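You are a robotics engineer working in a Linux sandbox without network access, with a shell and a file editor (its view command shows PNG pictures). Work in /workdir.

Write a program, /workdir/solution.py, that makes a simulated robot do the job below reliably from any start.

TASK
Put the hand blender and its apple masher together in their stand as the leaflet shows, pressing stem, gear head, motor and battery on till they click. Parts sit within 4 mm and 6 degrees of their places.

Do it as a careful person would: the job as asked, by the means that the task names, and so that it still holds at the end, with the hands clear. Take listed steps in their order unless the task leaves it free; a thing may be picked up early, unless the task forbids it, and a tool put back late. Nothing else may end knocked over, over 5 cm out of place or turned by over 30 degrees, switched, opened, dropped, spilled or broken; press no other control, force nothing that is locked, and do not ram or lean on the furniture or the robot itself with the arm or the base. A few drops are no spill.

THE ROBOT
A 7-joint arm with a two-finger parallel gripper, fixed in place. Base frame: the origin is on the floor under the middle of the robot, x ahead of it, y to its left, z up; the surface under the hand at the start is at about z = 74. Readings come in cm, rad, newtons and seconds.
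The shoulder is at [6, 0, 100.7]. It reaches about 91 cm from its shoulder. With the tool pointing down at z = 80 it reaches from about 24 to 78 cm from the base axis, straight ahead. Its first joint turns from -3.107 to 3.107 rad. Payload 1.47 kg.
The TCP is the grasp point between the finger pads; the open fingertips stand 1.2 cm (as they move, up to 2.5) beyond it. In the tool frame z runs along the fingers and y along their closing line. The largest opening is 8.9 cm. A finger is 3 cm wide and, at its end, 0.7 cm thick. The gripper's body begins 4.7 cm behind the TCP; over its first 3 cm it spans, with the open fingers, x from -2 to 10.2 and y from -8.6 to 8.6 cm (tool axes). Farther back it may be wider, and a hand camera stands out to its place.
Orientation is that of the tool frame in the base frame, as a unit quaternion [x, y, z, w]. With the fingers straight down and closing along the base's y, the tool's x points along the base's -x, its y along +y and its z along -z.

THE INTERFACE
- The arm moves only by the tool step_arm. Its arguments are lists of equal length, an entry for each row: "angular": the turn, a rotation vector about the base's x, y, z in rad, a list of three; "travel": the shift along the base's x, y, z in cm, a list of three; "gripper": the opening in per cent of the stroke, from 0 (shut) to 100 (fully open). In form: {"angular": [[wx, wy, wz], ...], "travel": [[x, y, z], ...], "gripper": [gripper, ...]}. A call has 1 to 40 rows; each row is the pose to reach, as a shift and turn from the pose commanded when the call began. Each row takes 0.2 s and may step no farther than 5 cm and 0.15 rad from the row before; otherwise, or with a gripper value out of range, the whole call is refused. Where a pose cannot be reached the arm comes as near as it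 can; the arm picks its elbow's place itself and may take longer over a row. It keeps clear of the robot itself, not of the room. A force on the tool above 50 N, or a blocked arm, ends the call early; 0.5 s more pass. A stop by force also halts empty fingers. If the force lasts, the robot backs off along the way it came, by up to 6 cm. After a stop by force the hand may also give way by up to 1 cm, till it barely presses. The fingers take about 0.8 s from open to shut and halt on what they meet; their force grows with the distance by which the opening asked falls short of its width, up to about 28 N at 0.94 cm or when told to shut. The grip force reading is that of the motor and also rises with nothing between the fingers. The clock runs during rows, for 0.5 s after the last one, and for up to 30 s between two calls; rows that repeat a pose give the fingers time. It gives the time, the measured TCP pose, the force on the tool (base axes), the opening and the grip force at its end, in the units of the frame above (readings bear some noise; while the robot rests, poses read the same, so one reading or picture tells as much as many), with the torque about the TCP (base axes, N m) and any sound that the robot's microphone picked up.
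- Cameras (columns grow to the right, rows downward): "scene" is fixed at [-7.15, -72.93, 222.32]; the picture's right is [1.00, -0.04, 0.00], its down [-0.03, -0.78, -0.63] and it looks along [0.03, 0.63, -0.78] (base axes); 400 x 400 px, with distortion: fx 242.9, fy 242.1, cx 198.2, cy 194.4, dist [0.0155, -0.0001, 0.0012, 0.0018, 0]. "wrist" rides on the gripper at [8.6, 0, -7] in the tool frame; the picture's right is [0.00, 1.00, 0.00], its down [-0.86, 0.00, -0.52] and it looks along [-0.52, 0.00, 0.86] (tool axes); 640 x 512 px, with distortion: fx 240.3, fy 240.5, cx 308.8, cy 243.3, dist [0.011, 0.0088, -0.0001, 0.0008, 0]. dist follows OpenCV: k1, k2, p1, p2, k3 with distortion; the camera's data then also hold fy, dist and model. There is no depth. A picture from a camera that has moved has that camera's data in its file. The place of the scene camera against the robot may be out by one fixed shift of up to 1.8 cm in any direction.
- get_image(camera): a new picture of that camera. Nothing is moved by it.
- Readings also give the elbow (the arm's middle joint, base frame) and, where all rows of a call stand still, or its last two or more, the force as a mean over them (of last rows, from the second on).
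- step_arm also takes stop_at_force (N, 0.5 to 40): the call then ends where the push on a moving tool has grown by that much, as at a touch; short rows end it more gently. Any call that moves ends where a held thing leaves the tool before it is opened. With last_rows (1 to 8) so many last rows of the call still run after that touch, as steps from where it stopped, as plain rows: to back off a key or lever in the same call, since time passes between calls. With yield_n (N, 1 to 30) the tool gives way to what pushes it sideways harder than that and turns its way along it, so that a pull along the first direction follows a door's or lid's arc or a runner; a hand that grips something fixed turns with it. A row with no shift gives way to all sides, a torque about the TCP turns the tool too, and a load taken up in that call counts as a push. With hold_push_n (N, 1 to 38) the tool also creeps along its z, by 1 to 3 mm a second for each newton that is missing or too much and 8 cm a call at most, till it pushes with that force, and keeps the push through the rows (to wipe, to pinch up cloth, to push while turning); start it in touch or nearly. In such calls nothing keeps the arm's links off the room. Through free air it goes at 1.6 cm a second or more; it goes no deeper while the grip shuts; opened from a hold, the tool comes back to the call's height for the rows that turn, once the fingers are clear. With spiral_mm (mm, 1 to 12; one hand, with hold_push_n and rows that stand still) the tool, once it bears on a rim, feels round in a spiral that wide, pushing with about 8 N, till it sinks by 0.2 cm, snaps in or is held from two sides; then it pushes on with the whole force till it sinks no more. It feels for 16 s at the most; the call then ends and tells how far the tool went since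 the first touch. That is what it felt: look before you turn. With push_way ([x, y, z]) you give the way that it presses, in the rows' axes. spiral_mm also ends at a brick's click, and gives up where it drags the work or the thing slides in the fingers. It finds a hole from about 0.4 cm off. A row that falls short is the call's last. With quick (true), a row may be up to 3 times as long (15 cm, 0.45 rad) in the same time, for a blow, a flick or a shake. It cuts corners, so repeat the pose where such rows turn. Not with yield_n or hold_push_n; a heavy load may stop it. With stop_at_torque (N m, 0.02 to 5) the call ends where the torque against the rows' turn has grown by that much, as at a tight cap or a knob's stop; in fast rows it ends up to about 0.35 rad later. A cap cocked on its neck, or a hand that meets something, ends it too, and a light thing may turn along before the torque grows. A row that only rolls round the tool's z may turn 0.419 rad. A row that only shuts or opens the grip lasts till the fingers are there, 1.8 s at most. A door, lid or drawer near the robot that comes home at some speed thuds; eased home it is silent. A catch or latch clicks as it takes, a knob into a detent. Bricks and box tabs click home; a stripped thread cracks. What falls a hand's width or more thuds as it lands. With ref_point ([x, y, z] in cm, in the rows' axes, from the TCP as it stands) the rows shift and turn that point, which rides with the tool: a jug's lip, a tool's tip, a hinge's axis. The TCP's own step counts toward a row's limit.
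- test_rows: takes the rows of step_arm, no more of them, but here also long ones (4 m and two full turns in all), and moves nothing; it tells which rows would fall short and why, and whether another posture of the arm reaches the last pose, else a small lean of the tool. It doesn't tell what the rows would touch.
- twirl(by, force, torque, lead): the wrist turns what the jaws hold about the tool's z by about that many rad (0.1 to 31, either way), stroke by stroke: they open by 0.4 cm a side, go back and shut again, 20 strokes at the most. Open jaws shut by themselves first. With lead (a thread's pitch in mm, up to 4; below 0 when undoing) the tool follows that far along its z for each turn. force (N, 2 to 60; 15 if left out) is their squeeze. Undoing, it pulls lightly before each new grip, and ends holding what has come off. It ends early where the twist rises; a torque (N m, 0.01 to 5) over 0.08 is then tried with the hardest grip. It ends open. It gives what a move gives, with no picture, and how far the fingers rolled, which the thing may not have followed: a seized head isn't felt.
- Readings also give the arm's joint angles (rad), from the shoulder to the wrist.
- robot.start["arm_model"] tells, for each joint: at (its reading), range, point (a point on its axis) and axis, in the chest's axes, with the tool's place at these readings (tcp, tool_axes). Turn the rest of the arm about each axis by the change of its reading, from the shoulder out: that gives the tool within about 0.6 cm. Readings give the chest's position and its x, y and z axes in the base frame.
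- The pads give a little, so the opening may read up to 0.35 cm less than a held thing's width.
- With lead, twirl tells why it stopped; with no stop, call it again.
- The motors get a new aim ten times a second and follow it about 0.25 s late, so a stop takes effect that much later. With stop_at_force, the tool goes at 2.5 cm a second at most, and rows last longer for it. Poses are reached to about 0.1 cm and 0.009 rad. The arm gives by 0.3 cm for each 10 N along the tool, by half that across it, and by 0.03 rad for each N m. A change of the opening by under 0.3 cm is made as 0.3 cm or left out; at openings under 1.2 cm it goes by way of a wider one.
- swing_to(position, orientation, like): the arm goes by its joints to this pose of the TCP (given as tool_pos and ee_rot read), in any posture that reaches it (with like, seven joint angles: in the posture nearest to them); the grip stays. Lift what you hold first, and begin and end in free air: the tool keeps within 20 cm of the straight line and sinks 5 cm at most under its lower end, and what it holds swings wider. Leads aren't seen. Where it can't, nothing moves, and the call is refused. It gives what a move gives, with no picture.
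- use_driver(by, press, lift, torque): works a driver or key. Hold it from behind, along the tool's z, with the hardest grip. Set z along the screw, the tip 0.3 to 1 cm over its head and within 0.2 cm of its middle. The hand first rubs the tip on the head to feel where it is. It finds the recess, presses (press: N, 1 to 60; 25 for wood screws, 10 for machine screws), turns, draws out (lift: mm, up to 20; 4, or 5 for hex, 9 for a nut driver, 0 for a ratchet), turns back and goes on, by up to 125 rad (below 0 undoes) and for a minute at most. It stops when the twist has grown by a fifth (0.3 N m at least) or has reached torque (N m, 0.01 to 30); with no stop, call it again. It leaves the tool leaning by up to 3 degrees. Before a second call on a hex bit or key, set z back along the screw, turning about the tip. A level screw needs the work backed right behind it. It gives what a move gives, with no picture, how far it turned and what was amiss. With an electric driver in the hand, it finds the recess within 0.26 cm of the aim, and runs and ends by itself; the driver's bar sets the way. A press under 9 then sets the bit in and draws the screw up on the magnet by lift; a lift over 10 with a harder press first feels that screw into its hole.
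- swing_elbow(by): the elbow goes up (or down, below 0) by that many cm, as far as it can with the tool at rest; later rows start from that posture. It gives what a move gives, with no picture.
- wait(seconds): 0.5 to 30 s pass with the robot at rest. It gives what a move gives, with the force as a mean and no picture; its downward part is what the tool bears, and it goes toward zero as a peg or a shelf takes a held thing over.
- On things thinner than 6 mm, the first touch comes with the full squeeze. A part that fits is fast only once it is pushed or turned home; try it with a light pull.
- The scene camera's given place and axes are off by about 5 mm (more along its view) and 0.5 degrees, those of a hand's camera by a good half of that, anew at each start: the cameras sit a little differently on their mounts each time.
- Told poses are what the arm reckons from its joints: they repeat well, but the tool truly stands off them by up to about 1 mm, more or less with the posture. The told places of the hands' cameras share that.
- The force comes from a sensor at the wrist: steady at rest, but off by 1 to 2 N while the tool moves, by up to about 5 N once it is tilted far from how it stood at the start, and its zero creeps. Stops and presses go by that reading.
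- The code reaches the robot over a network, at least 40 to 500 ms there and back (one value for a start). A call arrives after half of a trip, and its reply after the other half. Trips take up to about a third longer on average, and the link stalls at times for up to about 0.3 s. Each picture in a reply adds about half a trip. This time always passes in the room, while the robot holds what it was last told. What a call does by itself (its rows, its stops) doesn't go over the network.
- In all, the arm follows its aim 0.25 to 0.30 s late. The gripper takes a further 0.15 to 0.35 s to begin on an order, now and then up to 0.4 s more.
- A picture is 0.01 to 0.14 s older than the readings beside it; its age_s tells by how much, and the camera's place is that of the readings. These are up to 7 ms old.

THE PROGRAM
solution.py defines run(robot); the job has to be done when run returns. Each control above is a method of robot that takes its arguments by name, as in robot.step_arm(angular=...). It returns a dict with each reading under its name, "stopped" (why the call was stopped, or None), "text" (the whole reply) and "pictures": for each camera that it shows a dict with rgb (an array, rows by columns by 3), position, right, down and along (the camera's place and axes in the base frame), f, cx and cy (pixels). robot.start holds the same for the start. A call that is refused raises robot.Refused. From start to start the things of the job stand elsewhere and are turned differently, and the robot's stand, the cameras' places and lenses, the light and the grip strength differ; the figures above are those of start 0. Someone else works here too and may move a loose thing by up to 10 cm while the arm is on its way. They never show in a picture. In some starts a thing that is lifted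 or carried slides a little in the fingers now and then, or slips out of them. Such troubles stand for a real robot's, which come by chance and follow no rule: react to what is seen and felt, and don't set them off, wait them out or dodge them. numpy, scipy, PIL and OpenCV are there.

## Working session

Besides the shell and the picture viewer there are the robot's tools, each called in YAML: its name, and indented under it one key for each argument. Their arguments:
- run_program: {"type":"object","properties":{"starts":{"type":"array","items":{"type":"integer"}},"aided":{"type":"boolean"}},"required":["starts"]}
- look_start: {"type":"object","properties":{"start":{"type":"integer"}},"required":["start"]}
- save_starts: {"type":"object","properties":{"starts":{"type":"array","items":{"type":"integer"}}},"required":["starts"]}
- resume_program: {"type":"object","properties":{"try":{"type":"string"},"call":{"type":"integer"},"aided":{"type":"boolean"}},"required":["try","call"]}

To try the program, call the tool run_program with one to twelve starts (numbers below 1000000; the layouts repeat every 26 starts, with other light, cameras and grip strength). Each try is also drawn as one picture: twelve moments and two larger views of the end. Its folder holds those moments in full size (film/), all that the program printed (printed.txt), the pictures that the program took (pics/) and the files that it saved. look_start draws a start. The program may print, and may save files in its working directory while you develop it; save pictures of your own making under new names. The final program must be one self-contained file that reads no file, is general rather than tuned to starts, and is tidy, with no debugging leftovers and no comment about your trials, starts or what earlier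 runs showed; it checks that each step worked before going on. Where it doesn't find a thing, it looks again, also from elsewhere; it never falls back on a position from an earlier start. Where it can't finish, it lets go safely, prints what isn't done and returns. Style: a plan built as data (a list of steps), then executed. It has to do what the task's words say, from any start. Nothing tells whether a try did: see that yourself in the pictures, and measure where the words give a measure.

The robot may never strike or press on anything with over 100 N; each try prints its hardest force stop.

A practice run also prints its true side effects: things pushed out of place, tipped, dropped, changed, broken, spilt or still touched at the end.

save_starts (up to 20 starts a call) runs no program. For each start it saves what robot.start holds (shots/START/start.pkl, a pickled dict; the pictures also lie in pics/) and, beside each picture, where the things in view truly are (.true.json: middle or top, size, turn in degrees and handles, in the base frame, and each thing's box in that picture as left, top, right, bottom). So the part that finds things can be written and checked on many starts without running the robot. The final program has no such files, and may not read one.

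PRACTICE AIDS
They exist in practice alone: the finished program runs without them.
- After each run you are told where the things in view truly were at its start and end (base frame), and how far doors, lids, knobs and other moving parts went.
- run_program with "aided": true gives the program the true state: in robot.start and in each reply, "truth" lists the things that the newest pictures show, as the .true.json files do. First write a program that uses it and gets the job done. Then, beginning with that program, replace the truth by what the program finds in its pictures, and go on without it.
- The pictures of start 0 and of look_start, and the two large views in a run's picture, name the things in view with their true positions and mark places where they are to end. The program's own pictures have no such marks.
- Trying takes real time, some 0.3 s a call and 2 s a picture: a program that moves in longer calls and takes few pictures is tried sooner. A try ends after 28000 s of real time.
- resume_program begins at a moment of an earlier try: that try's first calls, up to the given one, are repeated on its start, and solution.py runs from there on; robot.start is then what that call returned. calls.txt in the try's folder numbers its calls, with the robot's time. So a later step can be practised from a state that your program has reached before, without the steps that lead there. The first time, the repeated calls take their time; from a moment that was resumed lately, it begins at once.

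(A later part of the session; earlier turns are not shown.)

```bash
cd /workdir && cat src/f_grasps.py
```

```text
# ---------------------------------------------------------------- grasps

@dataclass(frozen=True)
class Grip:
    height: float  # the place on the part's axis that the pads take
    width: float
    bite: float  # how far the fingertips should reach past that place
    cost: float = 0.0
    firm: bool = True  # whether it serves to seat the part, or only to move it
    fin: float = 0.0  # how far above that place they take a blade instead, when the part lies

    def gap(self, play):
        return min(self.width + play, STROKE)


GRIPS = {
    "cage": [Grip(2.9, 8.0, 1.1), Grip(1.8, 8.0, 1.1, 2), Grip(0.8, 8.0, 1.1, 2)],
    "paddle": [Grip(2.7, 1.8, 0.95), Grip(3.1, 1.8, 0.95, 2), Grip(0.7, 5.3, 0.5, 20, False),
               Grip(0.7, 0.28, 0.9, 22, False, fin=2.3)],
    "stem": [Grip(9.3, 3.8, 1.9), Grip(5.5, 3.25, 1.5, 15, False), Grip(0.8, 8.0, 1.1, 25, False)],
    "rod": [Grip(7.85, 1.36, 1.0), *(Grip(height, 0.66, 0.4, 26 - height, False) for height in (5, 3, 1.6, 0.7))],
    "gear head": [Grip(3.2, 4.34, 1.6), Grip(1.4, 4.34, 1.6, 2)],
    "foot": [Grip(12.05, 4.18, 1.9), Grip(5.6, 2.35, 1.5, 15, False), Grip(0.8, 6.0, 1.5, 25, False)],
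    "motor": [Grip(8.6, 4.82, 1.7), Grip(10.2, 4.82, 1.7, 4), Grip(5, 4.82, 1.7, 2), Grip(2, 4.82, 1.7, 15, False)],
    "battery": [Grip(3.0, 4.76, 1.4), Grip(1.4, 4.76, 1.4, 2)],
}
AMPLE_PLAY, TIGHT_PLAY = 2.0, 1.0  # of the open fingers round a part
# The leans, in degrees, from which the parts safely drop back on their bases.
RIGHTS_ITSELF = {"cage": 30, "paddle": 30, "stem": 12, "gear head": 18, "foot": 8, "motor": 8, "battery": 18}
# The turns, in degrees, after which the parts that are not round look the same again.
PERIODS = {"paddle": 120, "motor": 360}
PITCHES, UPRIGHT_PITCHES = np.arange(-70, 91, 10) * DEG, np.array([0, 15, 30, 40]) * DEG
SHOVE_PITCHES = np.array([-30, -12, 0, 25, 45]) * DEG
SHUT_TIPS = Box((-1.5, -0.8, fingertip(0) - 0.5), (1.5, 0.8, fingertip(0)))
TURNING_COST = 0.25  # for each rad of heading
# The angles, in degrees, by which a part may have turned between the pads.
SLIGHT_TURNS, SWINGS = spread(-7.5, 7.5, 1.5), np.r_[-88:-12:4, -12:12:1.5, 12:89:4]


@dataclass(frozen=True)
class Grasp:
    grip: Grip
    pose: np.ndarray
    opening: float
    for_seat: bool  # or else to set the part down elsewhere first


def unwound(headings, points):
    """The same headings, less the whole turns that do not suit the arm at those points."""
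    return bearing(points) + wrap(headings - bearing(points))


def headings_at(point, through):
    """Headings all round, one of them the given one."""
    return unwound(through + np.arange(24) * 15 * DEG, point)


def tool_at(pose):
    return Thing("tool", pose[:3], attitude(pose))


def untouchable(kind, button_known):
    """The points of a part that the hand must stay off, with a guard over the motor's button."""
    points = thin(surface_of(kind)[0], 700)
    if kind != "motor":
        return points
    guard = (BAND_RADIUS + 0.3) * circle(72)
    if button_known:
        guard = guard[np.abs(azimuth(guard) + np.pi / 2) < 36 * DEG]
    return np.vstack([points] + [guard + (BUTTON_HEIGHT + z) * UP for z in (-1, 0, 1)])


def grips_of(part):
    return [grip for grip in GRIPS[part.kind] if part.lies or not grip.fin]


def grasp_poses(part, grip):
    """The poses in which the tool might take the part, and what speaks against each."""
    if np.sin(part.tilt) < np.sin(8 * DEG):
        headings, offsets = headings_at(part.pos, bearing(part.pos) + 7 * DEG), [0]
    else:
        corner = 1.5 - min(grip.width / 10, 0.4)
        headings, offsets = headings_at(part.pos, azimuth(part.rot[:, 2]))[::12], [0, -corner, corner]
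    pitches = UPRIGHT_PITCHES if part.tilt < 8 * DEG else PITCHES
    share, offset, heading, pitch = np.array(list(product((1, 0.65, 0.4), offsets, headings, pitches))).T
    place = part.world(about_z(azimuth(part.rot[2])) @ [grip.fin, 0, grip.height])
    poses = np.c_[np.tile(place, (len(share), 1)), heading, pitch]
    on_pad = np.c_[offset, 0 * offset, fingertip(grip.width) - share * grip.bite]
    poses[:, :3] -= np.einsum("nij,nj->ni", attitude(poses), on_pad)
    return poses, grip.cost + 8 * (1 - share) + 3 * np.abs(offset)


def is_clean(in_hand, grip, button_known):
    """Whether nothing but the pads would touch a part that is held like this."""
    points = in_hand.world(untouchable(in_hand.kind, button_known))
    boxes = HAND + finger_boxes(grip.gap(0.3)) + finger_boxes(grip.gap(AMPLE_PLAY))
    return not any(box.contains(points + shift * UP).any() for box in boxes for shift in (0, -0.2))


def holding_poses(in_hand, place, headings, lean=0.0):
    """The tool's poses that bring the held part's underside to a place, its top leaning toward the heading."""
    pitch = wrap(np.arctan2(in_hand.rot[0, 2], -in_hand.rot[2, 2]) - lean)
    poses = np.c_[np.zeros((len(headings), 3)), headings, np.full(len(headings), pitch)]
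    poses[:, :3] = place - attitude(poses) @ in_hand.pos
    return poses


def cheapest(options):
    """The choice that costs least among pairs of a cost and a choice; None if there are none."""
    return min(options, key=itemgetter(0))[1] if options else None


def shunning(poses, failed):
    """A cost for being close to poses that have not worked."""
    return sum(6 * np.exp(-(distance(poses, pose) / 5) ** 2) for pose in failed)


class Planner:
    """Weighs the ways to take a part and to put it down."""

    def __init__(self, arm, terrain):
        self.arm, self.terrain = arm, terrain

    def cost(self, poses, cloud):
        """What speaks against each of the poses."""
        pitch = poses[:, 4]
        cost = np.where((pitch < PITCHES[0]) | (pitch > PITCHES[-1]), np.inf, 1.5 * np.abs(pitch) + pitch ** 2)
        for measure in (partial(self.terrain.tightness, cloud=cloud), self.arm.strain):
            left = np.isfinite(cost)
            if left.any():
                cost[left] += measure(poses[left])
        return cost

    def seating(self, in_hand, grip, start, seat, step):
        """The cost, heading and height of release of the best way to bring the held part to the step's seat."""
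        level = tool_at(holding_poses(in_hand, seat.pos, [0.0])[0]).absolute(in_hand)
        as_shown = azimuth(seat.rot[:, 0]) - azimuth(level.rot[:, 0])
        headings = headings_at(seat.pos, as_shown)
        poses = holding_poses(in_hand, seat.pos, headings)
        unlike = np.abs(wrap(headings - as_shown, PERIODS.get(in_hand.kind, 1) * DEG)) > DEG
        stretched = np.isinf(self.arm.strain(raised(poses, step.depth + 4)))
        approach = 8 * unlike + 8 * stretched + TURNING_COST * np.abs(headings - start[3])
        cloud = hand_cloud(grip.width, grip.gap(TIGHT_PLAY))
        options = []
        for height in spread(0, step.slack, 0.6):
            options += zip(self.cost(raised(poses, height), cloud) + approach + 3 * height, headings, repeat(height))
        return min(options)

    def rests(self, kind, near, shun):
        """Ways to leave a part on a free spot of the table, upright or else lying handily.

        Each is a row: the place of its underside, the way it leans, its lean and what speaks against it.
        """
        leans = {FALLEN[kind][0]: 20, 55: 55, **({0: 0, RIGHTS_ITSELF[kind]: 4} if kind in RIGHTS_ITSELF else {})}
        grip, rows = GRIPS[kind][0], []
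        for rank, spot in enumerate(self.terrain.free_spots(near, shun)):
            ways = headings_at(spot, bearing(spot))[::2]
            necks = spot + about_z(ways) @ [grip.height - middle_of(kind)[2], 0, 4]
            regrasps = np.vstack([np.c_[necks, unwound(ways + turned, spot), 0 * ways + pitch]
                                  for turned, pitch in [(0, -40 * DEG), (np.pi, 40 * DEG)]])
            awkward = self.cost(regrasps, hand_cloud(grip.gap(AMPLE_PLAY))).reshape(2, -1).min(0).clip(0, 30)
            for lean, cost in leans.items():
                rot = about_y(lean * DEG)
                shift = np.r_[-(rot @ middle_of(kind))[:2], -(surface_of(kind)[0] @ rot[2]).min() if lean else 0]
                rows.append(np.c_[spot + about_z(ways) @ shift, ways, 0 * ways + lean * DEG,
                                  cost + 0.3 * rank + awkward * (lean > 45)])
        return np.vstack(rows)

    def setting_down(self, in_hand, grip, start, rests):
        """The cost and pose of the best way to bring the held part to one of the rests."""
        places, (ways, leans, costs) = rests[:, :3], rests[:, 3:].T
        poses = np.vstack([holding_poses(in_hand, places, unwound(ways + turned, places), side * leans)
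                           for turned, side in [(0, 1), (np.pi, -1)]])
        costs = self.cost(poses, hand_cloud(grip.width, grip.gap(AMPLE_PLAY))) + np.tile(costs, 2)
        costs += TURNING_COST * np.abs(poses[:, 3] - start[3])
        return costs.min(), poses[costs.argmin()]

    def best_grasp(self, part, button_known, failed, onward, for_seat):
        """The best grasp that is unlike the failed ones; onward gives the cost of putting the part down again."""
        candidates, options = [], []
        for grip in grips_of(part):
            if for_seat and not grip.firm:
                continue
            poses, cost = grasp_poses(part, grip)
            cost += TURNING_COST * np.abs(poses[:, 3] - self.arm.pose[3]) + shunning(poses, failed)
            gaps = np.array([grip.gap(AMPLE_PLAY), grip.gap(TIGHT_PLAY)])
            costs = np.array([self.cost(poses, hand_cloud(grip.width, gap)) for gap in gaps]).T
            costs += np.roll([0, 4], len(failed))
            candidates += zip(cost + costs.min(1), repeat(grip), poses, gaps[costs.argmin(1)])
        for cost, grip, pose, gap in sorted(candidates, key=itemgetter(0)):
            if cost >= min(map(itemgetter(0), options), default=np.inf) or len(options) > 60:
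                break
            in_hand = tool_at(pose).relative(part)
            total = cost + onward(in_hand, grip, pose)[0] if is_clean(in_hand, grip, button_known) else np.inf
            if np.isfinite(total):
                options.append((total, Grasp(grip, pose, gap, for_seat)))
        return cheapest(options)

    def strokes(self, part, way, length):
        """Paths on which the shut fingers push the part that way and that far, each as four poses."""
        axes, centre = about_z(way), centre_of(part)
        body = (part.cloud() - centre) @ axes
        asides = spread(body[:, 1].min() - 1, body[:, 1].max() + 1, 1.2)
        aside, heading, pitch = np.array(list(product(asides, way + np.arange(8) * 45 * DEG, SHOVE_PITCHES))).T
        poses = np.c_[np.zeros((len(aside), 3)), unwound(heading, centre), pitch]
        tips = SHUT_TIPS.corners @ attitude(poses).transpose(0, 2, 1) @ axes + np.outer(aside, [0, 1, 0])[:, None]
        low, high = tips.min(1), tips.max(1)
        met = (body[:, 1] > low[:, 1:2] + 0.2) & (body[:, 1] < high[:, 1:2] - 0.2)
        rear = np.where(met, body[:, 0], body[:, 0].max()).min(1)
        poses[:, :3] = centre + np.c_[rear - high[:, 0] - 0.6, aside, TABLE - centre[2] - low[:, 2]] @ axes.T
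        paths = poses[met.mean(1) > 0.12, None] + np.outer(np.linspace(0, length + 1, 4), np.r_[axes[:, 0], 0, 0])
        lift = 0.2 - self.terrain.headroom(paths.reshape(-1, 5), hand_cloud(0))[:, 0].reshape(-1, 4).min(1)
        return raised(paths, lift[:, None])[TABLE + lift < centre[2]]

    def best_shove(self, part, failed):
        """The best path for pushing a hemmed-in part to where it can be taken; None if there is none."""
        options, itself = [], Terrain([part], self.terrain.clutter)
        for way, length in product(azimuth(part.rot[:, 2]) + np.arange(12) * 30 * DEG, (2, 3, 4.5, 6, 10)):
            ahead, across, _ = about_z(way).T
            if self.terrain.lets_pass(part.cloud() + spread(ahead, length * ahead, 1)[:, None]):
                paths = self.strokes(part, way, length)
                paths = paths[np.isfinite(itself.tightness(paths[:, 0], hand_cloud(0)))]
                costs = (self.cost(paths.reshape(-1, 5), hand_cloud(0)).reshape(-1, 4).max(1)
                         + 3 * np.abs((paths[:, 0, :3] - centre_of(part)) @ across) + shunning(paths[:, 0], failed))
                if np.isfinite(costs).any():
                    after = self.awkwardness(replace(part, pos=part.pos + length * ahead))
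                    options.append((costs.min() + min(after + 0.4 * length, 70 - length), paths[costs.argmin()]))
        return cheapest(options)

    def awkwardness(self, part):
        """The least cost of getting the open fingers round the part."""
        least = np.inf
        for grip in grips_of(part):
            poses, costs = grasp_poses(part, grip)
            if grip.cost < least:
                least = min(least, *costs + self.cost(poses, hand_cloud(grip.width, grip.gap(TIGHT_PLAY))))
        return least


def clamped(in_hand):
    """Where the closing pads bring a part: its axis goes into the plane midway between them."""
    return Thing(in_hand.kind, in_hand.pos * [1, 0, 1], tipped(in_hand.rot, in_hand.rot[:, 2] * [1, 0, 1]))


def measure_hold(was, grip, views):
    """The pose of a held part in the tool's axes: as it was, unless the views show that it has slid or swung."""
    pads = (fingertip(grip.width) - grip.bite) * UP
    down = was.rot[:, 2] * np.sign(was.rot[2, 2])

    def settled(pos, rot):
        # Short steps keep the fit from wandering along the line of sight, where one picture says little.
        thing = Thing(was.kind, pos, rot)
        for reach in (3, 3, 3, 2, 2, 2):
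            fit([thing], views, doubt=(0.02, 0.02, 0.04, 0.003, 0.004, 0.02), reaches=[reach], pivot=pads)
        return agreement(thing, views), thing

    def slid():
        return [settled(was.pos + z * down, was.rot) for z in spread(-0.9, 2.4, 0.3)]

    def swung(shifts, cants, swings):
        x, z, cant, swing = np.array(list(product(shifts, spread(-1, 2.5, 0.25), cants, swings))).T
        turns = turn(np.c_[cant, swing, 0 * x] * DEG)
        pos, rot = turns @ (was.pos - pads) + pads + np.c_[x, 0 * x, z], turns @ was.rot
        return [settled(pos[i], rot[i]) for i in np.argsort(-resemblance(was.kind, pos, rot, views))[:9:3]]

    nudges = 0.12 * np.vstack([np.zeros(3), np.eye(3), -np.eye(3)])
    match, now = max(settled(was.pos + nudge, was.rot)[0] for nudge in nudges), was
    for explain, enough, margin in [(slid, 0.7, 0.06),
                                    (partial(swung, [-0.3, 0, 0.3], SLIGHT_TURNS, SLIGHT_TURNS), 0.56, 0.1),
                                    (partial(swung, [0], [0], SWINGS), 0.5, 0.13),
                                    (partial(swung, [-0.8, -0.4, 0.4, 0.8], [0], SWINGS), 0.4, 0.15)]:
        if match < enough:
            other = best_of(explain())
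            if other[0] > max(match + margin, 0.4):
                match, now = other
    return now
```

```bash
cd /workdir && cat src/g_job.py
```

```text
# ---------------------------------------------------------------- the job

@dataclass(frozen=True)
class Step:
    part: str
    onto: str
    seat: tuple  # where the part's underside ends, in the axes of what it goes onto
    depth: float  # how far it slides in after it could first catch on a rim
    slack: float = 0.0  # how far above its seat it may be let go
    clicks: bool = False


PLAN = [
    Step("cage", "stand", (BIG_RING, 0, PLATE), depth=1.2, slack=0.4),
    Step("paddle", "cage", (0, 0, 0.4), depth=3.2, slack=0.6),
    Step("stem", "cage", (0, 0, 3.0), depth=0.8, clicks=True),
    Step("first rod", "stem", (0, 0, 4.15), depth=7.15, slack=1.8),
    Step("gear head", "stem", (0, 0, 9.78), depth=2.9, clicks=True),
    Step("foot", "stand", (SMALL_RING, 0, PLATE), depth=2.4, slack=0.4),
    Step("second rod", "foot", (0, 0, 6.95), depth=7.15, slack=1.8),
    Step("motor", "foot", (0, 0, 12.55), depth=2.9, clicks=True),
    Step("battery", "motor", (0, 0, 10.75), depth=1.5, clicks=True),
]

LANDMARKS = ["stand", "cage", "stem", "gear head", "holder"]
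DOWNWARD = 30 * DEG  # the pitch at which the camera looks straight down
SURVEY = np.array([[x, y, z, heading * DEG, DOWNWARD] for x, y, z, heading in [
    (35, -18, 104, 0), (56, -20, 104, 0), (52, -12, 102, 90), (56, 22, 104, 0), (52, 16, 102, -90), (35, 20, 104, 0)]])
SECOND_SURVEY = np.array([[x, y, 99, heading * DEG, DOWNWARD] for x, y, heading in [
    (40, 34, 40), (60, 30, 60), (64, 2, 0), (42, 0, 0), (62, -28, -60), (40, -32, -40)]])
CRUISE = TABLE + 19  # the empty hand passes over every loose part at this height
# Presses to try in turn: the force, and the width in mm of a spiral that feels for the hole.
FIRM_PRESSES = [(18, 0), (28, 0), (28, 3), (36, 0)]
LIGHT_PRESSES = [(8, 0), (8, 3), (8, 0)]
SPIGOT = 1.5  # a part that stops higher than this above its seat is not on its spigot
FINGER_SLIDE = 3.0  # how far the fingers may slide down a part while they press it on
ACTIONS_PER_STEP, SAME_TROUBLES, BUMPS = 50, 6, 2  # after so many the job is given up


class Hopeless(Exception):
    """The job cannot be finished."""


class Job:
    def __init__(self, robot):
        self.robot, self.arm, self.scene, self.mount = robot, Arm(robot), Scene(), Mount()
        self.held = self.grip = self.in_hand = None  # the held part's name, its grip and its pose in the tool's axes
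        self.handled = PLAN[0].part  # the part that the hand last went for
        self.bound_for_seat = False  # or else for a free spot on the table
        self.button_known = False
        self.failed_poses = []
        self.hemmed_in = []  # parts round which room is being made
        self.misses = 0
        self.done = []

    # ------------------------------------------------------------ going and looking

    def riding_cloud(self):
        cloud = hand_cloud(round(self.arm.gap), round(self.arm.opening))
        return np.vstack([cloud, self.in_hand.cloud()]) if self.held else cloud

    def travel(self, goal):
        """Goes to a pose, over whatever is in the way, and nearer to the shoulder where it would be overstretched."""
        arm, terrain, cloud = self.arm, self.scene.terrain(), self.riding_cloud()
        start, pace = arm.pose, 3.0 if self.held else 4.0
        cruising = not self.held and np.linalg.norm((goal - start)[:2]) > 13
        direct = [np.r_[pose[:2], CRUISE if cruising else min(start[2], goal[2]), pose[3:]] for pose in (start, goal)]
        inward = np.array([drawn_in(pose, 58) for pose in direct])
        for stops in (direct, inward, inward * [1, 1, 1, 1, 0]):
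            route = terrain.route([start, *stops, goal], cloud, pace)
            if np.isfinite(arm.strain(route[2:])).all():
                break
        while (too_high := arm.overstretched(route) & (terrain.headroom(route, cloud)[:, 1] > 1)).any():
            route = raised(route, -0.5 * too_high)
        arm.move(route, pace)

    def untwist(self):
        if self.arm.is_twisted():
            pose = drawn_in(self.arm.pose, 42)
            top = max(top_of(thing)[2] for thing in self.scene.others("leaflet"))
            self.travel(np.r_[pose[:2], top + 14, pose[3], 0])
            self.arm.swing(self.arm.pose)

    def picture(self):
        reply = self.robot.get_image(camera="wrist")
        self.arm.listen(reply)
        return View(reply["pictures"]["wrist"], self.arm.gap, self.mount)

    def past_load(self, view):
        return view.without(self.arm.tool.absolute(self.in_hand)) if self.held else view

    def go_near(self, pose):
        """Goes to a pose in free air, or as close to it as the arm easily gets."""
        reaches = np.linalg.norm(pose[:2] - SHOULDER) - np.arange(0, 25, 1.5)
        poses = self.scene.terrain().above(np.array([drawn_in(pose, r) for r in reaches]), self.riding_cloud(), 1.5)
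        self.travel(poses[np.isfinite(self.arm.strain(poses)).argmax()])

    def look_from(self, poses):
        views = []
        for pose in poses:
            self.go_near(pose)
            views.append(self.past_load(self.picture()))
        return views

    def around(self, point, height=TABLE + 21):
        """Three poses that show a point from different sides."""
        reach = np.clip(np.linalg.norm(point[:2] - SHOULDER), 30, 64)
        x, y = SHOULDER + reach * unit(point[:2] - SHOULDER)
        headings = self.nearest_first(bearing(point) + np.array([-110, 0, 110]) * DEG)
        return [np.array([x, y, height, heading, 8 * DEG]) for heading in headings]

    def nearest_first(self, headings):
        """A rising sequence of headings, begun at the end that is nearer to the hand's own."""
        return headings if self.arm.pose[3] < headings.mean() else headings[::-1]

    def survey(self):
        """Finds the things, and from their pictures the camera's exact place on the hand."""
        arm, scene = self.arm, self.scene
        poses = SURVEY if arm.pose[1] < 0 else SURVEY[::-1]
        arm.move([raised(arm.pose, 108 - arm.pose[2])])
        arm.swing(raised(poses[0], 4))
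        views = []
        for pose in poses:
            arm.move([pose, pose])
            views.append(self.picture())
        self.mount.table_hue = table_hue(views, *MIDDLE_PATCH)
        scene.find("leaflet", views, BACK_PATCH, least=GONE)
        for name in LANDMARKS:
            scene.find(name, views, TABLE_PATCH)
        fit(scene.others(), views, calibrate=True)
        for name in [*LANDMARKS, "motor", "battery", "paddle", "foot"]:
            if name not in scene.things and not scene.find(name, views, TABLE_PATCH):
                self.seek(name)
        views += self.look_from(self.around(scene.things["stand"].pos, CRUISE))
        fit([thing for thing in scene.others() if thing.kind != "leaflet"], views, calibrate=True)
        scene.note_bare_table(views)
        for name in RODS:
            scene.things[name], scene.carriers[name] = scene.in_holder(name), "holder"

    def seek(self, name, guesses=()):
        """Looks for a thing around its last place, then all over the table; gives the views that show it."""
        scene, views = self.scene, []
        near = top_of(scene.things[name]) if name in scene.things else scene.last_seen.get(name, TABLE_MIDDLE)
        height = max(near[2] + 5, TABLE + 21)
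        if not self.held:
            self.arm.opening = STROKE
        for poses, patch, least in [(self.around(near, height), patch_around(near, 20), 0.45),
                                    (SECOND_SURVEY, TABLE_PATCH, 0.4), (SURVEY, TABLE_PATCH, LIKELY)]:
            views = views[-6:] + self.look_from([raised(pose, max(height - pose[2], 0)) for pose in poses])
            scene.review(views, fallen=True)
            if scene.find(name, views, patch, True, least, guesses):
                if scene.things[name].tilt < LEANING * DEG or self.look_at_both_ends(name):
                    return views
                del scene.things[name]
        raise Trouble(f"the {name} is nowhere to be seen")

    def hiding_places(self, name):
        """Poses off the table that a part may have: in its seat, or back in the holder."""
        kind = kind_of(name)
        seats = [self.seat_of(step).pos for step in PLAN if step.part == name and step.onto in ("stand", *self.done)]
        places = [Thing(kind, seat, about_z(yaw * DEG)) for seat in seats for yaw in YAWS.get(kind, [0])]
        return places + ([self.scene.in_holder(name)] if name in RODS else [])

    def look_at_both_ends(self, name):
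        """Makes sure of the pose of a part that seems to have fallen over, and tells whether it is really there."""
        top, axis = top_of(self.scene.things[name]), azimuth(self.scene.things[name].rot[:, 2])
        end = bearing(top) + wrap(axis - bearing(top) + np.pi / 2, np.pi) - np.pi / 2
        headings = self.nearest_first(end + np.array([0, 90, 180]) * DEG)
        views = self.look_from([np.r_[top + about_z(heading) @ [3, 0, 12], heading, 0] for heading in headings])
        return self.scene.find(name, views, patch_around(top, 10), fallen=True)

    def view_from_above(self, point, pose):
        """Takes a picture with the camera over the point and the tool about as high and as turned as in pose."""
        pitch = np.clip(pose[4], -20 * DEG, 40 * DEG)
        back = CAMERA[0] + 12 * min(np.sin(pitch), 0)
        self.go_near(np.r_[point[:2] - back * about_z(pose[3])[:2, 0], pose[2:4], pitch])
        return self.picture()

    def look_for_button(self):
        """Looks round the motor; turns its axes so that -y faces the button, and tells whether that is known."""
        scene, motor = self.scene, self.scene.things["motor"]
        band = np.r_[motor.world(BUTTON_HEIGHT * UP)[:2], top_of(motor)[2]]
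        self.arm.opening = STROKE
        for heading in self.nearest_first(bearing(band) + np.arange(-150, 151, 60) * DEG):
            views = self.look_from([np.r_[band + about_z(heading) @ [4, 0, 6], heading, 0]])
            self.relocate("motor", views)
            motor = scene.things["motor"]
            angle = button_angle(motor, views[0], scene.others("motor"))
            if angle is not None:
                break
        else:
            if motor.tilt < 60 * DEG:
                return False
            angle = azimuth(-motor.rot[2])  # it lies on its button
        motor.rot = motor.rot @ about_z(angle + np.pi / 2)
        return True

    def relocate(self, name, views):
        """Brings the place of a thing up to date from views that should show it."""
        scene = self.scene
        carrier = scene.carriers.get(name)
        if carrier == "stand" and scene.confirm(name, views):
            return
        if not (scene.track(carrier or name, views) and (not carrier or scene.confirm(name, views))):
            if "stand" in (name, carrier):
                self.inspect_stand(name)
            else:
                scene.remove(name)
            raise Trouble(f"the {name} is not where it was")

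    def inspect_stand(self, name):
        """Looks round the stand; if the named part has left its place there, it is to be put back."""
        views = self.seek("stand")
        if name in self.done and not self.scene.confirm(name, views):
            for step in PLAN:
                if step.part in self.done and name in (step.part, step.onto):
                    self.done.remove(step.part)
                    self.scene.remove(step.part)

    def seat_of(self, step):
        return Thing("seat", self.scene.things[step.onto].world(step.seat), self.scene.things["stand"].rot)

    # ------------------------------------------------------------ taking a part

    def choose_grasp(self, name, step):
        """A grasp with which a part can go straight to its seat, or else one to set it down elsewhere."""
        self.handled = name
        self.button_known = name == "motor" and self.look_for_button()
        part, planner = self.scene.things[name], Planner(self.arm, self.scene.terrain(name))
        best_for = partial(planner.best_grasp, part, self.button_known, self.failed_poses)
        if name == step.part and (part.tilt < 30 * DEG or part.kind == "rod"):
            if grasp := best_for(partial(planner.seating, seat=self.seat_of(step), step=step), True):
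                return grasp
        rests = planner.rests(part.kind, centre_of(part), self.hemmed_in)
        return best_for(partial(planner.setting_down, rests=rests), False)

    def fetch(self, step):
        """Takes the step's part; if that is hemmed in, takes a neighbour that is in the way or pushes it free."""
        scene, self.hemmed_in = self.scene, []
        self.untwist()
        if grasp := self.choose_grasp(step.part, step):
            return self.pick(step.part, grasp)
        part = scene.things[step.part]
        self.hemmed_in = [part]
        loose = [name for name in GRIPS if name in scene.things and name not in (step.part, *self.done)]
        for name in sorted(loose, key=lambda name: np.linalg.norm(scene.things[name].pos - part.pos)):
            if (np.linalg.norm(scene.things[name].pos - centre_of(part)) < 18
                    and np.isfinite(Planner(self.arm, scene.terrain(step.part, name)).awkwardness(part))
                    and (grasp := self.choose_grasp(name, step))):
                return self.pick(name, grasp)
        return self.shove(step.part)

    def shove(self, name):
        """Pushes a part into the open with the shut fingers."""
        arm, scene = self.arm, self.scene
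        path = Planner(arm, scene.terrain(name)).best_shove(scene.things[name], self.failed_poses)
        if path is None:
            scene.remove(name)
            raise Trouble("the hand cannot get at it")
        arm.set_fingers(0)
        self.travel(raised(path[0], 4))
        if arm.lower(-4 * UP) < 0.6:
            arm.follow([arm.pose + path[-1] - path[0]], pace=0.4, stop_at_force=5.0)
        arm.ease()
        self.back_off(name, path[0])

    def pick(self, name, grasp):
        """Looks at a part from above and from close by, then takes it."""
        arm, scene, planned = self.arm, self.scene, self.scene.things[name]

        def aim(views):
            self.relocate(name, views)
            part = scene.things[name]
            if np.linalg.norm(part.pos - planned.pos) > 1.2 or part.rot[:, 2] @ planned.rot[:, 2] < 0.97:
                raise Trouble("it has moved")
            poses = grasp_poses(part, grasp.grip)[0]
            return poses[distance(poses, grasp.pose + np.r_[part.pos - planned.pos, 0, 0]).argmin()]

        arm.opening = grasp.opening
        views = [self.view_from_above(centre_of(planned), raised(grasp.pose, max(CRUISE - grasp.pose[2], 6)))]
        scene.review(views)
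        pose = aim(views)
        self.travel(raised(pose, max(top_of(planned)[2] + 3.5 - pose[2], 3)))
        views.append(self.picture())
        if scene.refit(name, scene.things[name], views[1:])[0] < GONE:
            raise Trouble("it has moved")
        pose = aim(views)
        if arm.lower((pose - arm.pose)[:3], pace=0.5) > 0.3:
            if planned.lies and arm.pose[2] < top_of(planned)[2] + 1:
                self.roll_free(name)
            self.back_off(name, pose)
            raise Trouble("the fingers touched something on their way down")
        arm.ease()
        in_hand = arm.tool.relative(scene.things[name])
        arm.set_fingers(0)
        if abs(arm.gap - grasp.grip.width + 0.05) > (0.4 if grasp.grip.firm else 0.1 + 0.3 * grasp.grip.width):
            arm.set_fingers(grasp.opening)
            self.back_off(name, pose)
            raise Trouble("the fingers did not close on it")
        scene.remove(name)
        self.held, self.grip, self.in_hand, arm.held_width = name, grasp.grip, clamped(in_hand), arm.gap
        self.bound_for_seat, self.misses = grasp.for_seat, 0

    def roll_free(self, name):
        """Rolls the part that lies between the open fingers a little toward the side with more room."""
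        arm, terrain, centre = self.arm, self.scene.terrain(name), centre_of(self.scene.things[name])
        way = max(np.outer([-1, 1], arm.tool.rot[:, 1]), key=lambda way: terrain.room[cells(centre + 5 * way)])
        path = raised(arm.pose, 0.3) + np.outer(range(5), np.r_[way[:2], 0, 0, 0])
        if terrain.room[cells(centre + 4 * way)] > 2 and terrain.headroom(path, self.riding_cloud())[2:, 0].min() > 0:
            arm.follow(path, pace=0.25, stop_at_force=5.0)

    def back_off(self, name, pose):
        """Lifts the hand from a part that it may have disturbed."""
        self.failed_poses.append(pose)
        self.scene.remove(name)
        self.arm.move([raised(self.arm.pose, 6)], pace=2.0)

    def check_hold(self, view):
        """Measures how the part sits in the fingers, and tells whether it has slid."""
        was, self.in_hand = self.in_hand, measure_hold(self.in_hand, self.grip, [view.relative_to(self.arm.tool)])
        return np.linalg.norm(self.in_hand.pos - was.pos) > 0.1

    # ------------------------------------------------------------ putting it down

    def line_up(self, step):
        """Brings the held part over its seat; tells how far above the seat it is to be let go."""
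        arm, scene = self.arm, self.scene
        for _ in range(4):
            seat = self.seat_of(step)
            planner = Planner(arm, scene.terrain())
            cost, heading, release = planner.seating(self.in_hand, self.grip, arm.pose, seat, step)
            if not np.isfinite(cost) or (step.clicks and abs(self.in_hand.rot[1, 2]) > 2.5 * DEG):
                break
            pose = holding_poses(self.in_hand, seat.pos, [heading])[0]
            view = self.view_from_above(seat.pos, raised(pose, step.depth + 2))
            slid = self.check_hold(view)
            self.relocate(step.onto, [self.past_load(view)])
            place = self.seat_of(step).pos
            if slid or np.linalg.norm(place - seat.pos) > 1:
                continue
            pose = holding_poses(self.in_hand, place, [heading])[0]
            self.travel(raised(pose, step.depth + 0.8))
            if not self.check_hold(self.picture()):
                return release
        self.bound_for_seat = False
        raise Trouble("it cannot be lined up as it is held")

    def press_home(self, step):
        """Presses the lowered part on, unless it has caught too high or met nothing; tells whether it is in."""
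        arm, seat = self.arm, self.seat_of(step).pos

        def height():
            return arm.tool.world(self.in_hand.pos)[2] - seat[2]

        def is_in():
            return arm.clicked if step.clicks else height() < step.slack + 0.3

        if -0.8 < height() < (SPIGOT if step.clicks else step.depth) + 0.4:
            for force, spiral in FIRM_PRESSES if step.clicks else LIGHT_PRESSES:
                if not is_in() and height() > (0.3 if spiral else -FINGER_SLIDE):
                    arm.press(force, spiral)
        arm.ease()
        return is_in()

    def insert(self, step):
        """Lowers the held part into its seat, presses it home and lets go."""
        arm, scene = self.arm, self.scene
        release = self.line_up(step)
        seat, hover = self.seat_of(step).pos, arm.pose
        arm.lower(seat - arm.tool.world(self.in_hand.pos) + (-1 if step.clicks else release or -0.3) * UP)
        if not self.press_home(step):
            self.misses += 1
            self.bound_for_seat = self.misses < 3
            arm.move([raised(arm.pose, hover[2] + 1 - arm.pose[2])], pace=1.0)
            self.check_hold(self.picture())
            self.inspect_stand(step.onto)
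            raise Trouble("it does not go in")
        part = stood_up(arm.tool.absolute(self.in_hand))
        self.let_go(TIGHT_PLAY)
        scene.put(step.part, replace(part, pos=np.r_[part.pos[:2], seat[2]]))
        if not scene.confirm(step.part, [self.picture()]) and not arm.clicked:
            scene.remove(step.part)
            raise Trouble("it does not look seated")

    def let_go(self, play):
        """Opens the fingers and lifts them off the part."""
        arm, top = self.arm, top_of(self.arm.tool.absolute(self.in_hand))
        self.scene.last_seen[self.held], self.held = top, None
        arm.set_fingers(self.grip.gap(play))
        arm.move([raised(arm.pose, max(top[2] + 6 - arm.pose[2], 4))] * 2, pace=2.0)

    def is_home(self, step):
        """Whether the part was last seen in its place, and has clicked if it should."""
        part = self.scene.things[step.part]
        off = max(part.tilt / (4 * DEG), np.linalg.norm((part.pos - self.seat_of(step).pos) / [0.8, 0.8, 0.4]))
        return self.arm.clicked and off < 4 if step.clicks else off < 1

    def set_down(self):
        """Puts the held part on a free spot of the table, upright if that can be done."""
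        arm, planner = self.arm, Planner(self.arm, self.scene.terrain())
        rests = planner.rests(self.in_hand.kind, arm.pose[:3], self.hemmed_in)
        self.travel(planner.terrain.above(raised(arm.pose, 1)[None], self.riding_cloud())[0])
        self.check_hold(self.picture())
        for _ in range(3):
            cost, pose = planner.setting_down(self.in_hand, self.grip, arm.pose, rests)
            if not np.isfinite(cost):
                pose = np.r_[rests[0, :3] - (self.riding_cloud() @ arm.tool.rot[2]).min() * UP, arm.angles]
            self.travel(raised(pose, 2))
            if not self.check_hold(self.picture()):
                break
        self.set_down_here()

    def set_down_here(self):
        """Lowers the held part until something bears it, and lets go."""
        self.arm.lower((TABLE - 1 - self.arm.tool.world(self.riding_cloud())[:, 2].min()) * UP, pace=0.3)
        self.arm.ease()
        self.let_go(AMPLE_PLAY)

    # ------------------------------------------------------------ the whole

    def advance(self, step):
        """Does the next thing that the step needs, in whatever state the parts are."""
        scene = self.scene
        missing = [name for name in (step.onto, self.handled, step.part) if name not in (*scene.things, self.held)]
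        if self.held and not self.arm.held_width:
            self.let_go(TIGHT_PLAY)
        elif missing:
            self.seek(missing[0], self.hiding_places(missing[0]))
        elif self.held == step.part and self.bound_for_seat:
            self.insert(step)
        elif self.held:
            self.set_down()
        elif self.is_home(step):
            scene.carriers[step.part] = "stand"
            self.done.append(step.part)
            self.failed_poses = []
        elif self.arm.clicked:
            raise Hopeless(f"The {step.part} has come out of the stand along with what it is fastened to.")
        else:
            self.fetch(step)

    def carry_out(self, plan):
        """Works on the first step that is not done, till none is left."""
        actions, troubles, clicked = Counter(), Counter(), {}
        while step := next((step for step in plan if step.part not in self.done), None):
            actions[step] += 1
            if actions[step] > ACTIONS_PER_STEP or SAME_TROUBLES in troubles.values() or self.arm.bumps >= BUMPS:
                raise Hopeless(f"The {step.part} could not be put in its place.")
            self.arm.clicked = clicked.get(step, False)
            try:
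                self.advance(step)
            except Trouble as trouble:
                print(f"{step.part}: {trouble}")
                troubles[step, str(trouble)] += 1
            clicked[step] = step.clicks and self.arm.clicked

    def withdraw(self):
        """Puts down what is still held and takes the hand away."""
        for put_down in (self.set_down, self.set_down_here):
            with suppress(Trouble):
                if self.arm.held_width:
                    put_down()
        with suppress(Trouble):
            pose = drawn_in(self.arm.pose, 30)
            self.go_near(np.r_[pose[:2], TABLE + 40, pose[3], 0])


def run(robot):
    job = Job(robot)
    try:
        job.survey()
        job.carry_out(PLAN)
    except (Trouble, Hopeless) as trouble:
        print(trouble)
    job.withdraw()
    left = [f"{step.part} onto {step.onto}" for step in PLAN if step.part not in job.done]
    print("Not done: " + ", ".join(left) if left else "The blender and the masher are assembled.")
```

```bash
cd /workdir && cat src/e_scene.py; grep -n "def finger_boxes" -A14 src/b_vision.py; grep -n "def fingertip" -A6 src/*.py; cat dev/build.py dev/lint.py dev/r.sh
```

```text
# ---------------------------------------------------------------- the scene

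TABLE_PATCH = np.array([[24.0, -48.0], [88.0, 52.0]])
MIDDLE_PATCH = np.array([[38.0, -20.0], [68.0, 28.0]])
TABLE_MIDDLE = np.r_[MIDDLE_PATCH.mean(0), TABLE]
BACK_PATCH = np.array([[55.0, -40.0], [110.0, 35.0]])
RODS = {"first rod": (3.0, 0, 0.5), "second rod": (-3.0, 0, 0.5)}  # their places in the holder
# The tilts, in degrees, at which a part comes to rest when it has fallen over.
FALLEN = {"cage": (90, 180), "paddle": (111, 180), "stem": (103,), "rod": (87,), "gear head": (90, 180),
          "foot": (95,), "motor": (90,), "battery": (90, 180)}
LEANING = 45  # the tilt from which the search for a part that leans on something starts
GONE, LIKELY, SURE = 0.15, 0.33, 0.58  # qualities of a match


def patch_around(point, radius):
    return point[:2] + np.array([[-radius], [radius]])


def right_way_round(part, views, others):
    """Of a part and the same turned end for end, the one that explains more of the edges in the views."""
    rot = part.rot @ about_y(np.pi) @ about_z(np.pi)
    twins = [replace(part), Thing(part.kind, centre_of(part) - rot @ middle_of(part.kind), rot)]
    for twin in twins:
        fit([twin], views, others, ANYHOW, reaches=(4, 3, 3, 2, 2, 2))
    least = 0.8 * quality(twins[0], views, others)
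    twins = [twin for twin in twins if quality(twin, views, others) >= least]
    return max(twins, key=lambda twin: (edge_hits(twin, views, others) - 0.3).sum())


def come_to_rest(part, views, others):
    """The part standing plumb or lying flat on the table, unless the views show otherwise."""
    if not part.lies:
        return stood_up(part) if part.tilt < 3 * DEG else part
    rot = tipped(part.rot, about_z(azimuth(part.rot[:, 2])) @ about_y(FALLEN[part.kind][0] * DEG) @ UP)
    x, y, _ = centre_of(part) - rot @ middle_of(part.kind)
    flat = Thing(part.kind, np.array([x, y, TABLE - (surface_of(part.kind)[0] @ rot[2]).min()]), rot)
    fit([flat], views, others, reaches=(4, 3, 3, 2, 2, 2))
    return flat if quality(flat, views, others) > 0.92 * quality(part, views, others) else part


def kind_of(name):
    return "rod" if name in RODS else name


def stood_up(thing):
    """The thing made plumb, and set on the table if it is about that low."""
    height = TABLE if thing.pos[2] < TABLE + 0.5 else thing.pos[2]
    return Thing(thing.kind, np.r_[centre_of(thing)[:2], height], about_z(azimuth(thing.rot[:, 0])))


def top_of(thing):
    return np.r_[centre_of(thing)[:2], thing.cloud()[:, 2].max()]


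def centre_of(thing):
    return thing.world(middle_of(thing.kind))


class Scene:
    """What is known of the things on the table."""

    def __init__(self):
        self.things = {}  # by name; neither the held part nor those that are missing
        self.last_seen = {}  # where the tops of things were when they went missing
        self.carriers = {}  # for a part, the stand or holder that it sits in and moves with
        self.bare = np.zeros(MAP.shape[:2], bool)  # where no unknown thing covers the table

    def others(self, name=None):
        return [thing for key, thing in self.things.items() if key != name]

    def terrain(self, *without):
        clutter = widened(widened(self.bare, CELL) == 0, CELL)
        return Terrain([thing for name, thing in self.things.items() if name not in without], clutter)

    def riders(self, name):
        return [rider for rider, carrier in self.carriers.items() if carrier == name]

    def in_holder(self, name):
        return self.things["holder"].absolute(Thing("rod", np.array(RODS[name])))

    def put(self, name, thing):
        for rider in self.riders(name):
            self.things[rider] = thing.absolute(self.things[name].relative(self.things[rider]))
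        self.things[name] = thing
        self.bare[cells(thing.cloud()[:, None] + circle(16))] = True

    def remove(self, name):
        self.carriers.pop(name, None)
        self.last_seen[name] = top_of(self.things[name])
        return self.things.pop(name)

    def note_bare_table(self, views):
        votes = np.zeros(self.bare.shape)
        for view in views:
            where = view.index(view.project(MAP))
            votes += view.without(*self.others()).clear[where] * ((view.likeness[(*where, 0)] > 0.3) - 0.65)
        self.bare |= votes > 0

    def refit(self, name, thing, views):
        thing = replace(thing)
        fit([thing], views, self.others(name))
        return quality(thing, views, self.others(name)), thing

    def confirm(self, name, views, least=LIKELY):
        """Refines the thing's pose, and tells whether the views bear it out."""
        was = self.things[name]
        matches = [self.refit(name, was, views)]
        if matches[0][0] < SURE:  # the fit may have caught on a neighbouring edge
            matches += [self.refit(name, replace(was, pos=was.pos + shift), views) for shift in 0.45 * circle(6)]
        match, thing = best_of(matches)
        if match >= least:
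            self.put(name, thing)
        return match >= least

    def find(self, name, views, patch, fallen=False, least=LIKELY, guesses=()):
        """Searches a patch of the table for the thing, and tells whether it is there."""
        kind, others, terrain = kind_of(name), self.others(name), self.terrain(name, *self.riders(name))

        def ranked(matches):
            return best_first(match for match in matches if terrain.could_bear(match[1]))

        def search_anyhow(poses, count):
            return [self.refit(name, stood_up(thing), views) if thing.tilt < 4 * DEG else (0.95 * match, thing)
                    for match, thing in search(kind, *poses, views, others, ANYHOW, count)]

        found = search(kind, *resting_poses(kind, patch), views, others) if kind != "rod" else []
        if fallen and kind in FALLEN:
            found += search_anyhow(resting_poses(kind, patch, (0, LEANING, *FALLEN[kind]), terrain.height), 6)
            for _, thing in ranked(found)[:2]:
                found += search_anyhow(tumbled_poses(kind, centre_of(thing)), 4)
        expected = [self.refit(name, guess, views) for guess in [self.things.get(name), *guesses] if guess]
        found = [thing for match, thing in best_first(ranked(found) + expected) if match >= least]
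        if found and fallen and kind in FALLEN:
            self.put(name, come_to_rest(right_way_round(found[0], views, others), views, others))
        elif found:
            self.put(name, found[0])
        return bool(found)

    def track(self, name, views):
        """Tells whether the thing is where it was or close by, and notes its place."""
        was = self.things[name]
        found = self.confirm(name, views, SURE) or self.find(name, views, patch_around(was.pos, 12))
        if was.kind not in YAWS:  # a round shape does not show how it is turned about its axis
            self.things[name].rot = tipped(was.rot, self.things[name].rot[:, 2])
        return found

    def review(self, views, fallen=False):
        """Follows up the loose things that should be in plain sight but are not."""
        for name, thing in list(self.things.items()):
            outline = thin(thing.cloud(), 40)
            showing = [view for view in views if view.sees(outline, self.others(name)).mean() > 0.5]
            if name not in self.carriers and showing and self.refit(name, thing, showing)[0] < GONE:
                self.find(name, views, patch_around(centre_of(thing), 13), fallen)


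BUTTON_HEIGHT, BAND_RADIUS = 8.3, 2.41


def button_angle(motor, view, others):
    """Where round its axis the view shows the motor's button, a light spot on a dark band; None if it does not."""
    angles = azimuth(motor.local(view.eye)) + np.arange(-50, 51) * DEG

    def lightness(size, radius):
        """The lightness round a circle on the band at each of the angles, and whether that is in sight."""
        across, up, _ = size * circle(12).T
        around = angles[:, None] + across / BAND_RADIUS
        points = np.dstack([radius * np.cos(around), radius * np.sin(around), 0 * around + BUTTON_HEIGHT + up])
        points = motor.world(points)
        seen = view.sees(points.reshape(-1, 3), [motor, *others]).reshape(around.shape).mean(1) > 0.8
        return np.log(view.sample(view.project(points)).mean(2).clip(0) + 8), seen

    (spot, spot_seen), (band, band_seen) = lightness(0.65, BAND_RADIUS + 0.1), lightness(1.15, BAND_RADIUS)
    contrast = (spot.mean(1) - spot.std(1) - band.mean(1)) * (spot_seen & band_seen)
    return angles[contrast > 0.5 * contrast.max()].mean() if contrast.max() > 0.15 else None
src/a_shapes.py:255:def fingertip(gap):
src/a_shapes.py-256-    """How far the fingertips stand beyond the TCP; their linkage swings them forward as they shut."""
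src/a_shapes.py-257-    return np.sqrt(5.5 ** 2 - (3.55 - (STROKE - gap) / 2) ** 2) - 3.0
src/a_shapes.py-258-
src/a_shapes.py-259-
src/a_shapes.py-260-@lru_cache(None)
src/a_shapes.py-261-def finger_boxes(gap):
import glob,sys
s=''.join(open(f).read() for f in sorted(glob.glob('/workdir/src/*.py')))
open('/workdir/dev/sol.py','w').write(s)
for f in sys.argv[1:]: s+='\n'+open(f).read()
open('/workdir/solution.py','w').write(s)
import ast,builtins,sys,re
src=open('/workdir/dev/sol.py').read(); t=ast.parse(src)
defd=set(dir(builtins)); used=set()
for n in ast.walk(t):
    if isinstance(n,(ast.FunctionDef,ast.ClassDef)): defd.add(n.name)
    elif isinstance(n,ast.Name): (used if isinstance(n.ctx,ast.Load) else defd).add(n.id)
    elif isinstance(n,ast.arg): defd.add(n.arg)
    elif isinstance(n,ast.alias): defd.add(n.asname or n.name)
    elif isinstance(n,ast.ExceptHandler) and n.name: defd.add(n.name)
attrs={n.attr for n in ast.walk(t) if isinstance(n,ast.Attribute) and isinstance(n.ctx,ast.Load)}
print('undefined',used-defd,'unused',{d for d in defd-used-attrs-set(dir(builtins)) if d not in('_','run','__init__')},'long',[i+1 for i,l in enumerate(src.split('\n')) if len(l)>120],len(src.split('\n')))
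python3 /workdir/dev/rep.py $1 'find.* v[369] |choose.*False|NONE|best_shove|SLID|spiral|!! [^i]|!! it [^s]|NOT F|Error' | awk '!/^  .? ?[0-9]/' | sed 's/ q \[.*\] \[/ [/; s/yaw [-0-9]*\/[-0-9.]*//; s/| fit q[^|]*//' | cut -c1-150 | awk '{k=$1 $4 $5; c[k]++; if(c[k]<=4 || /==/) print; if(/==/) delete c}'
```

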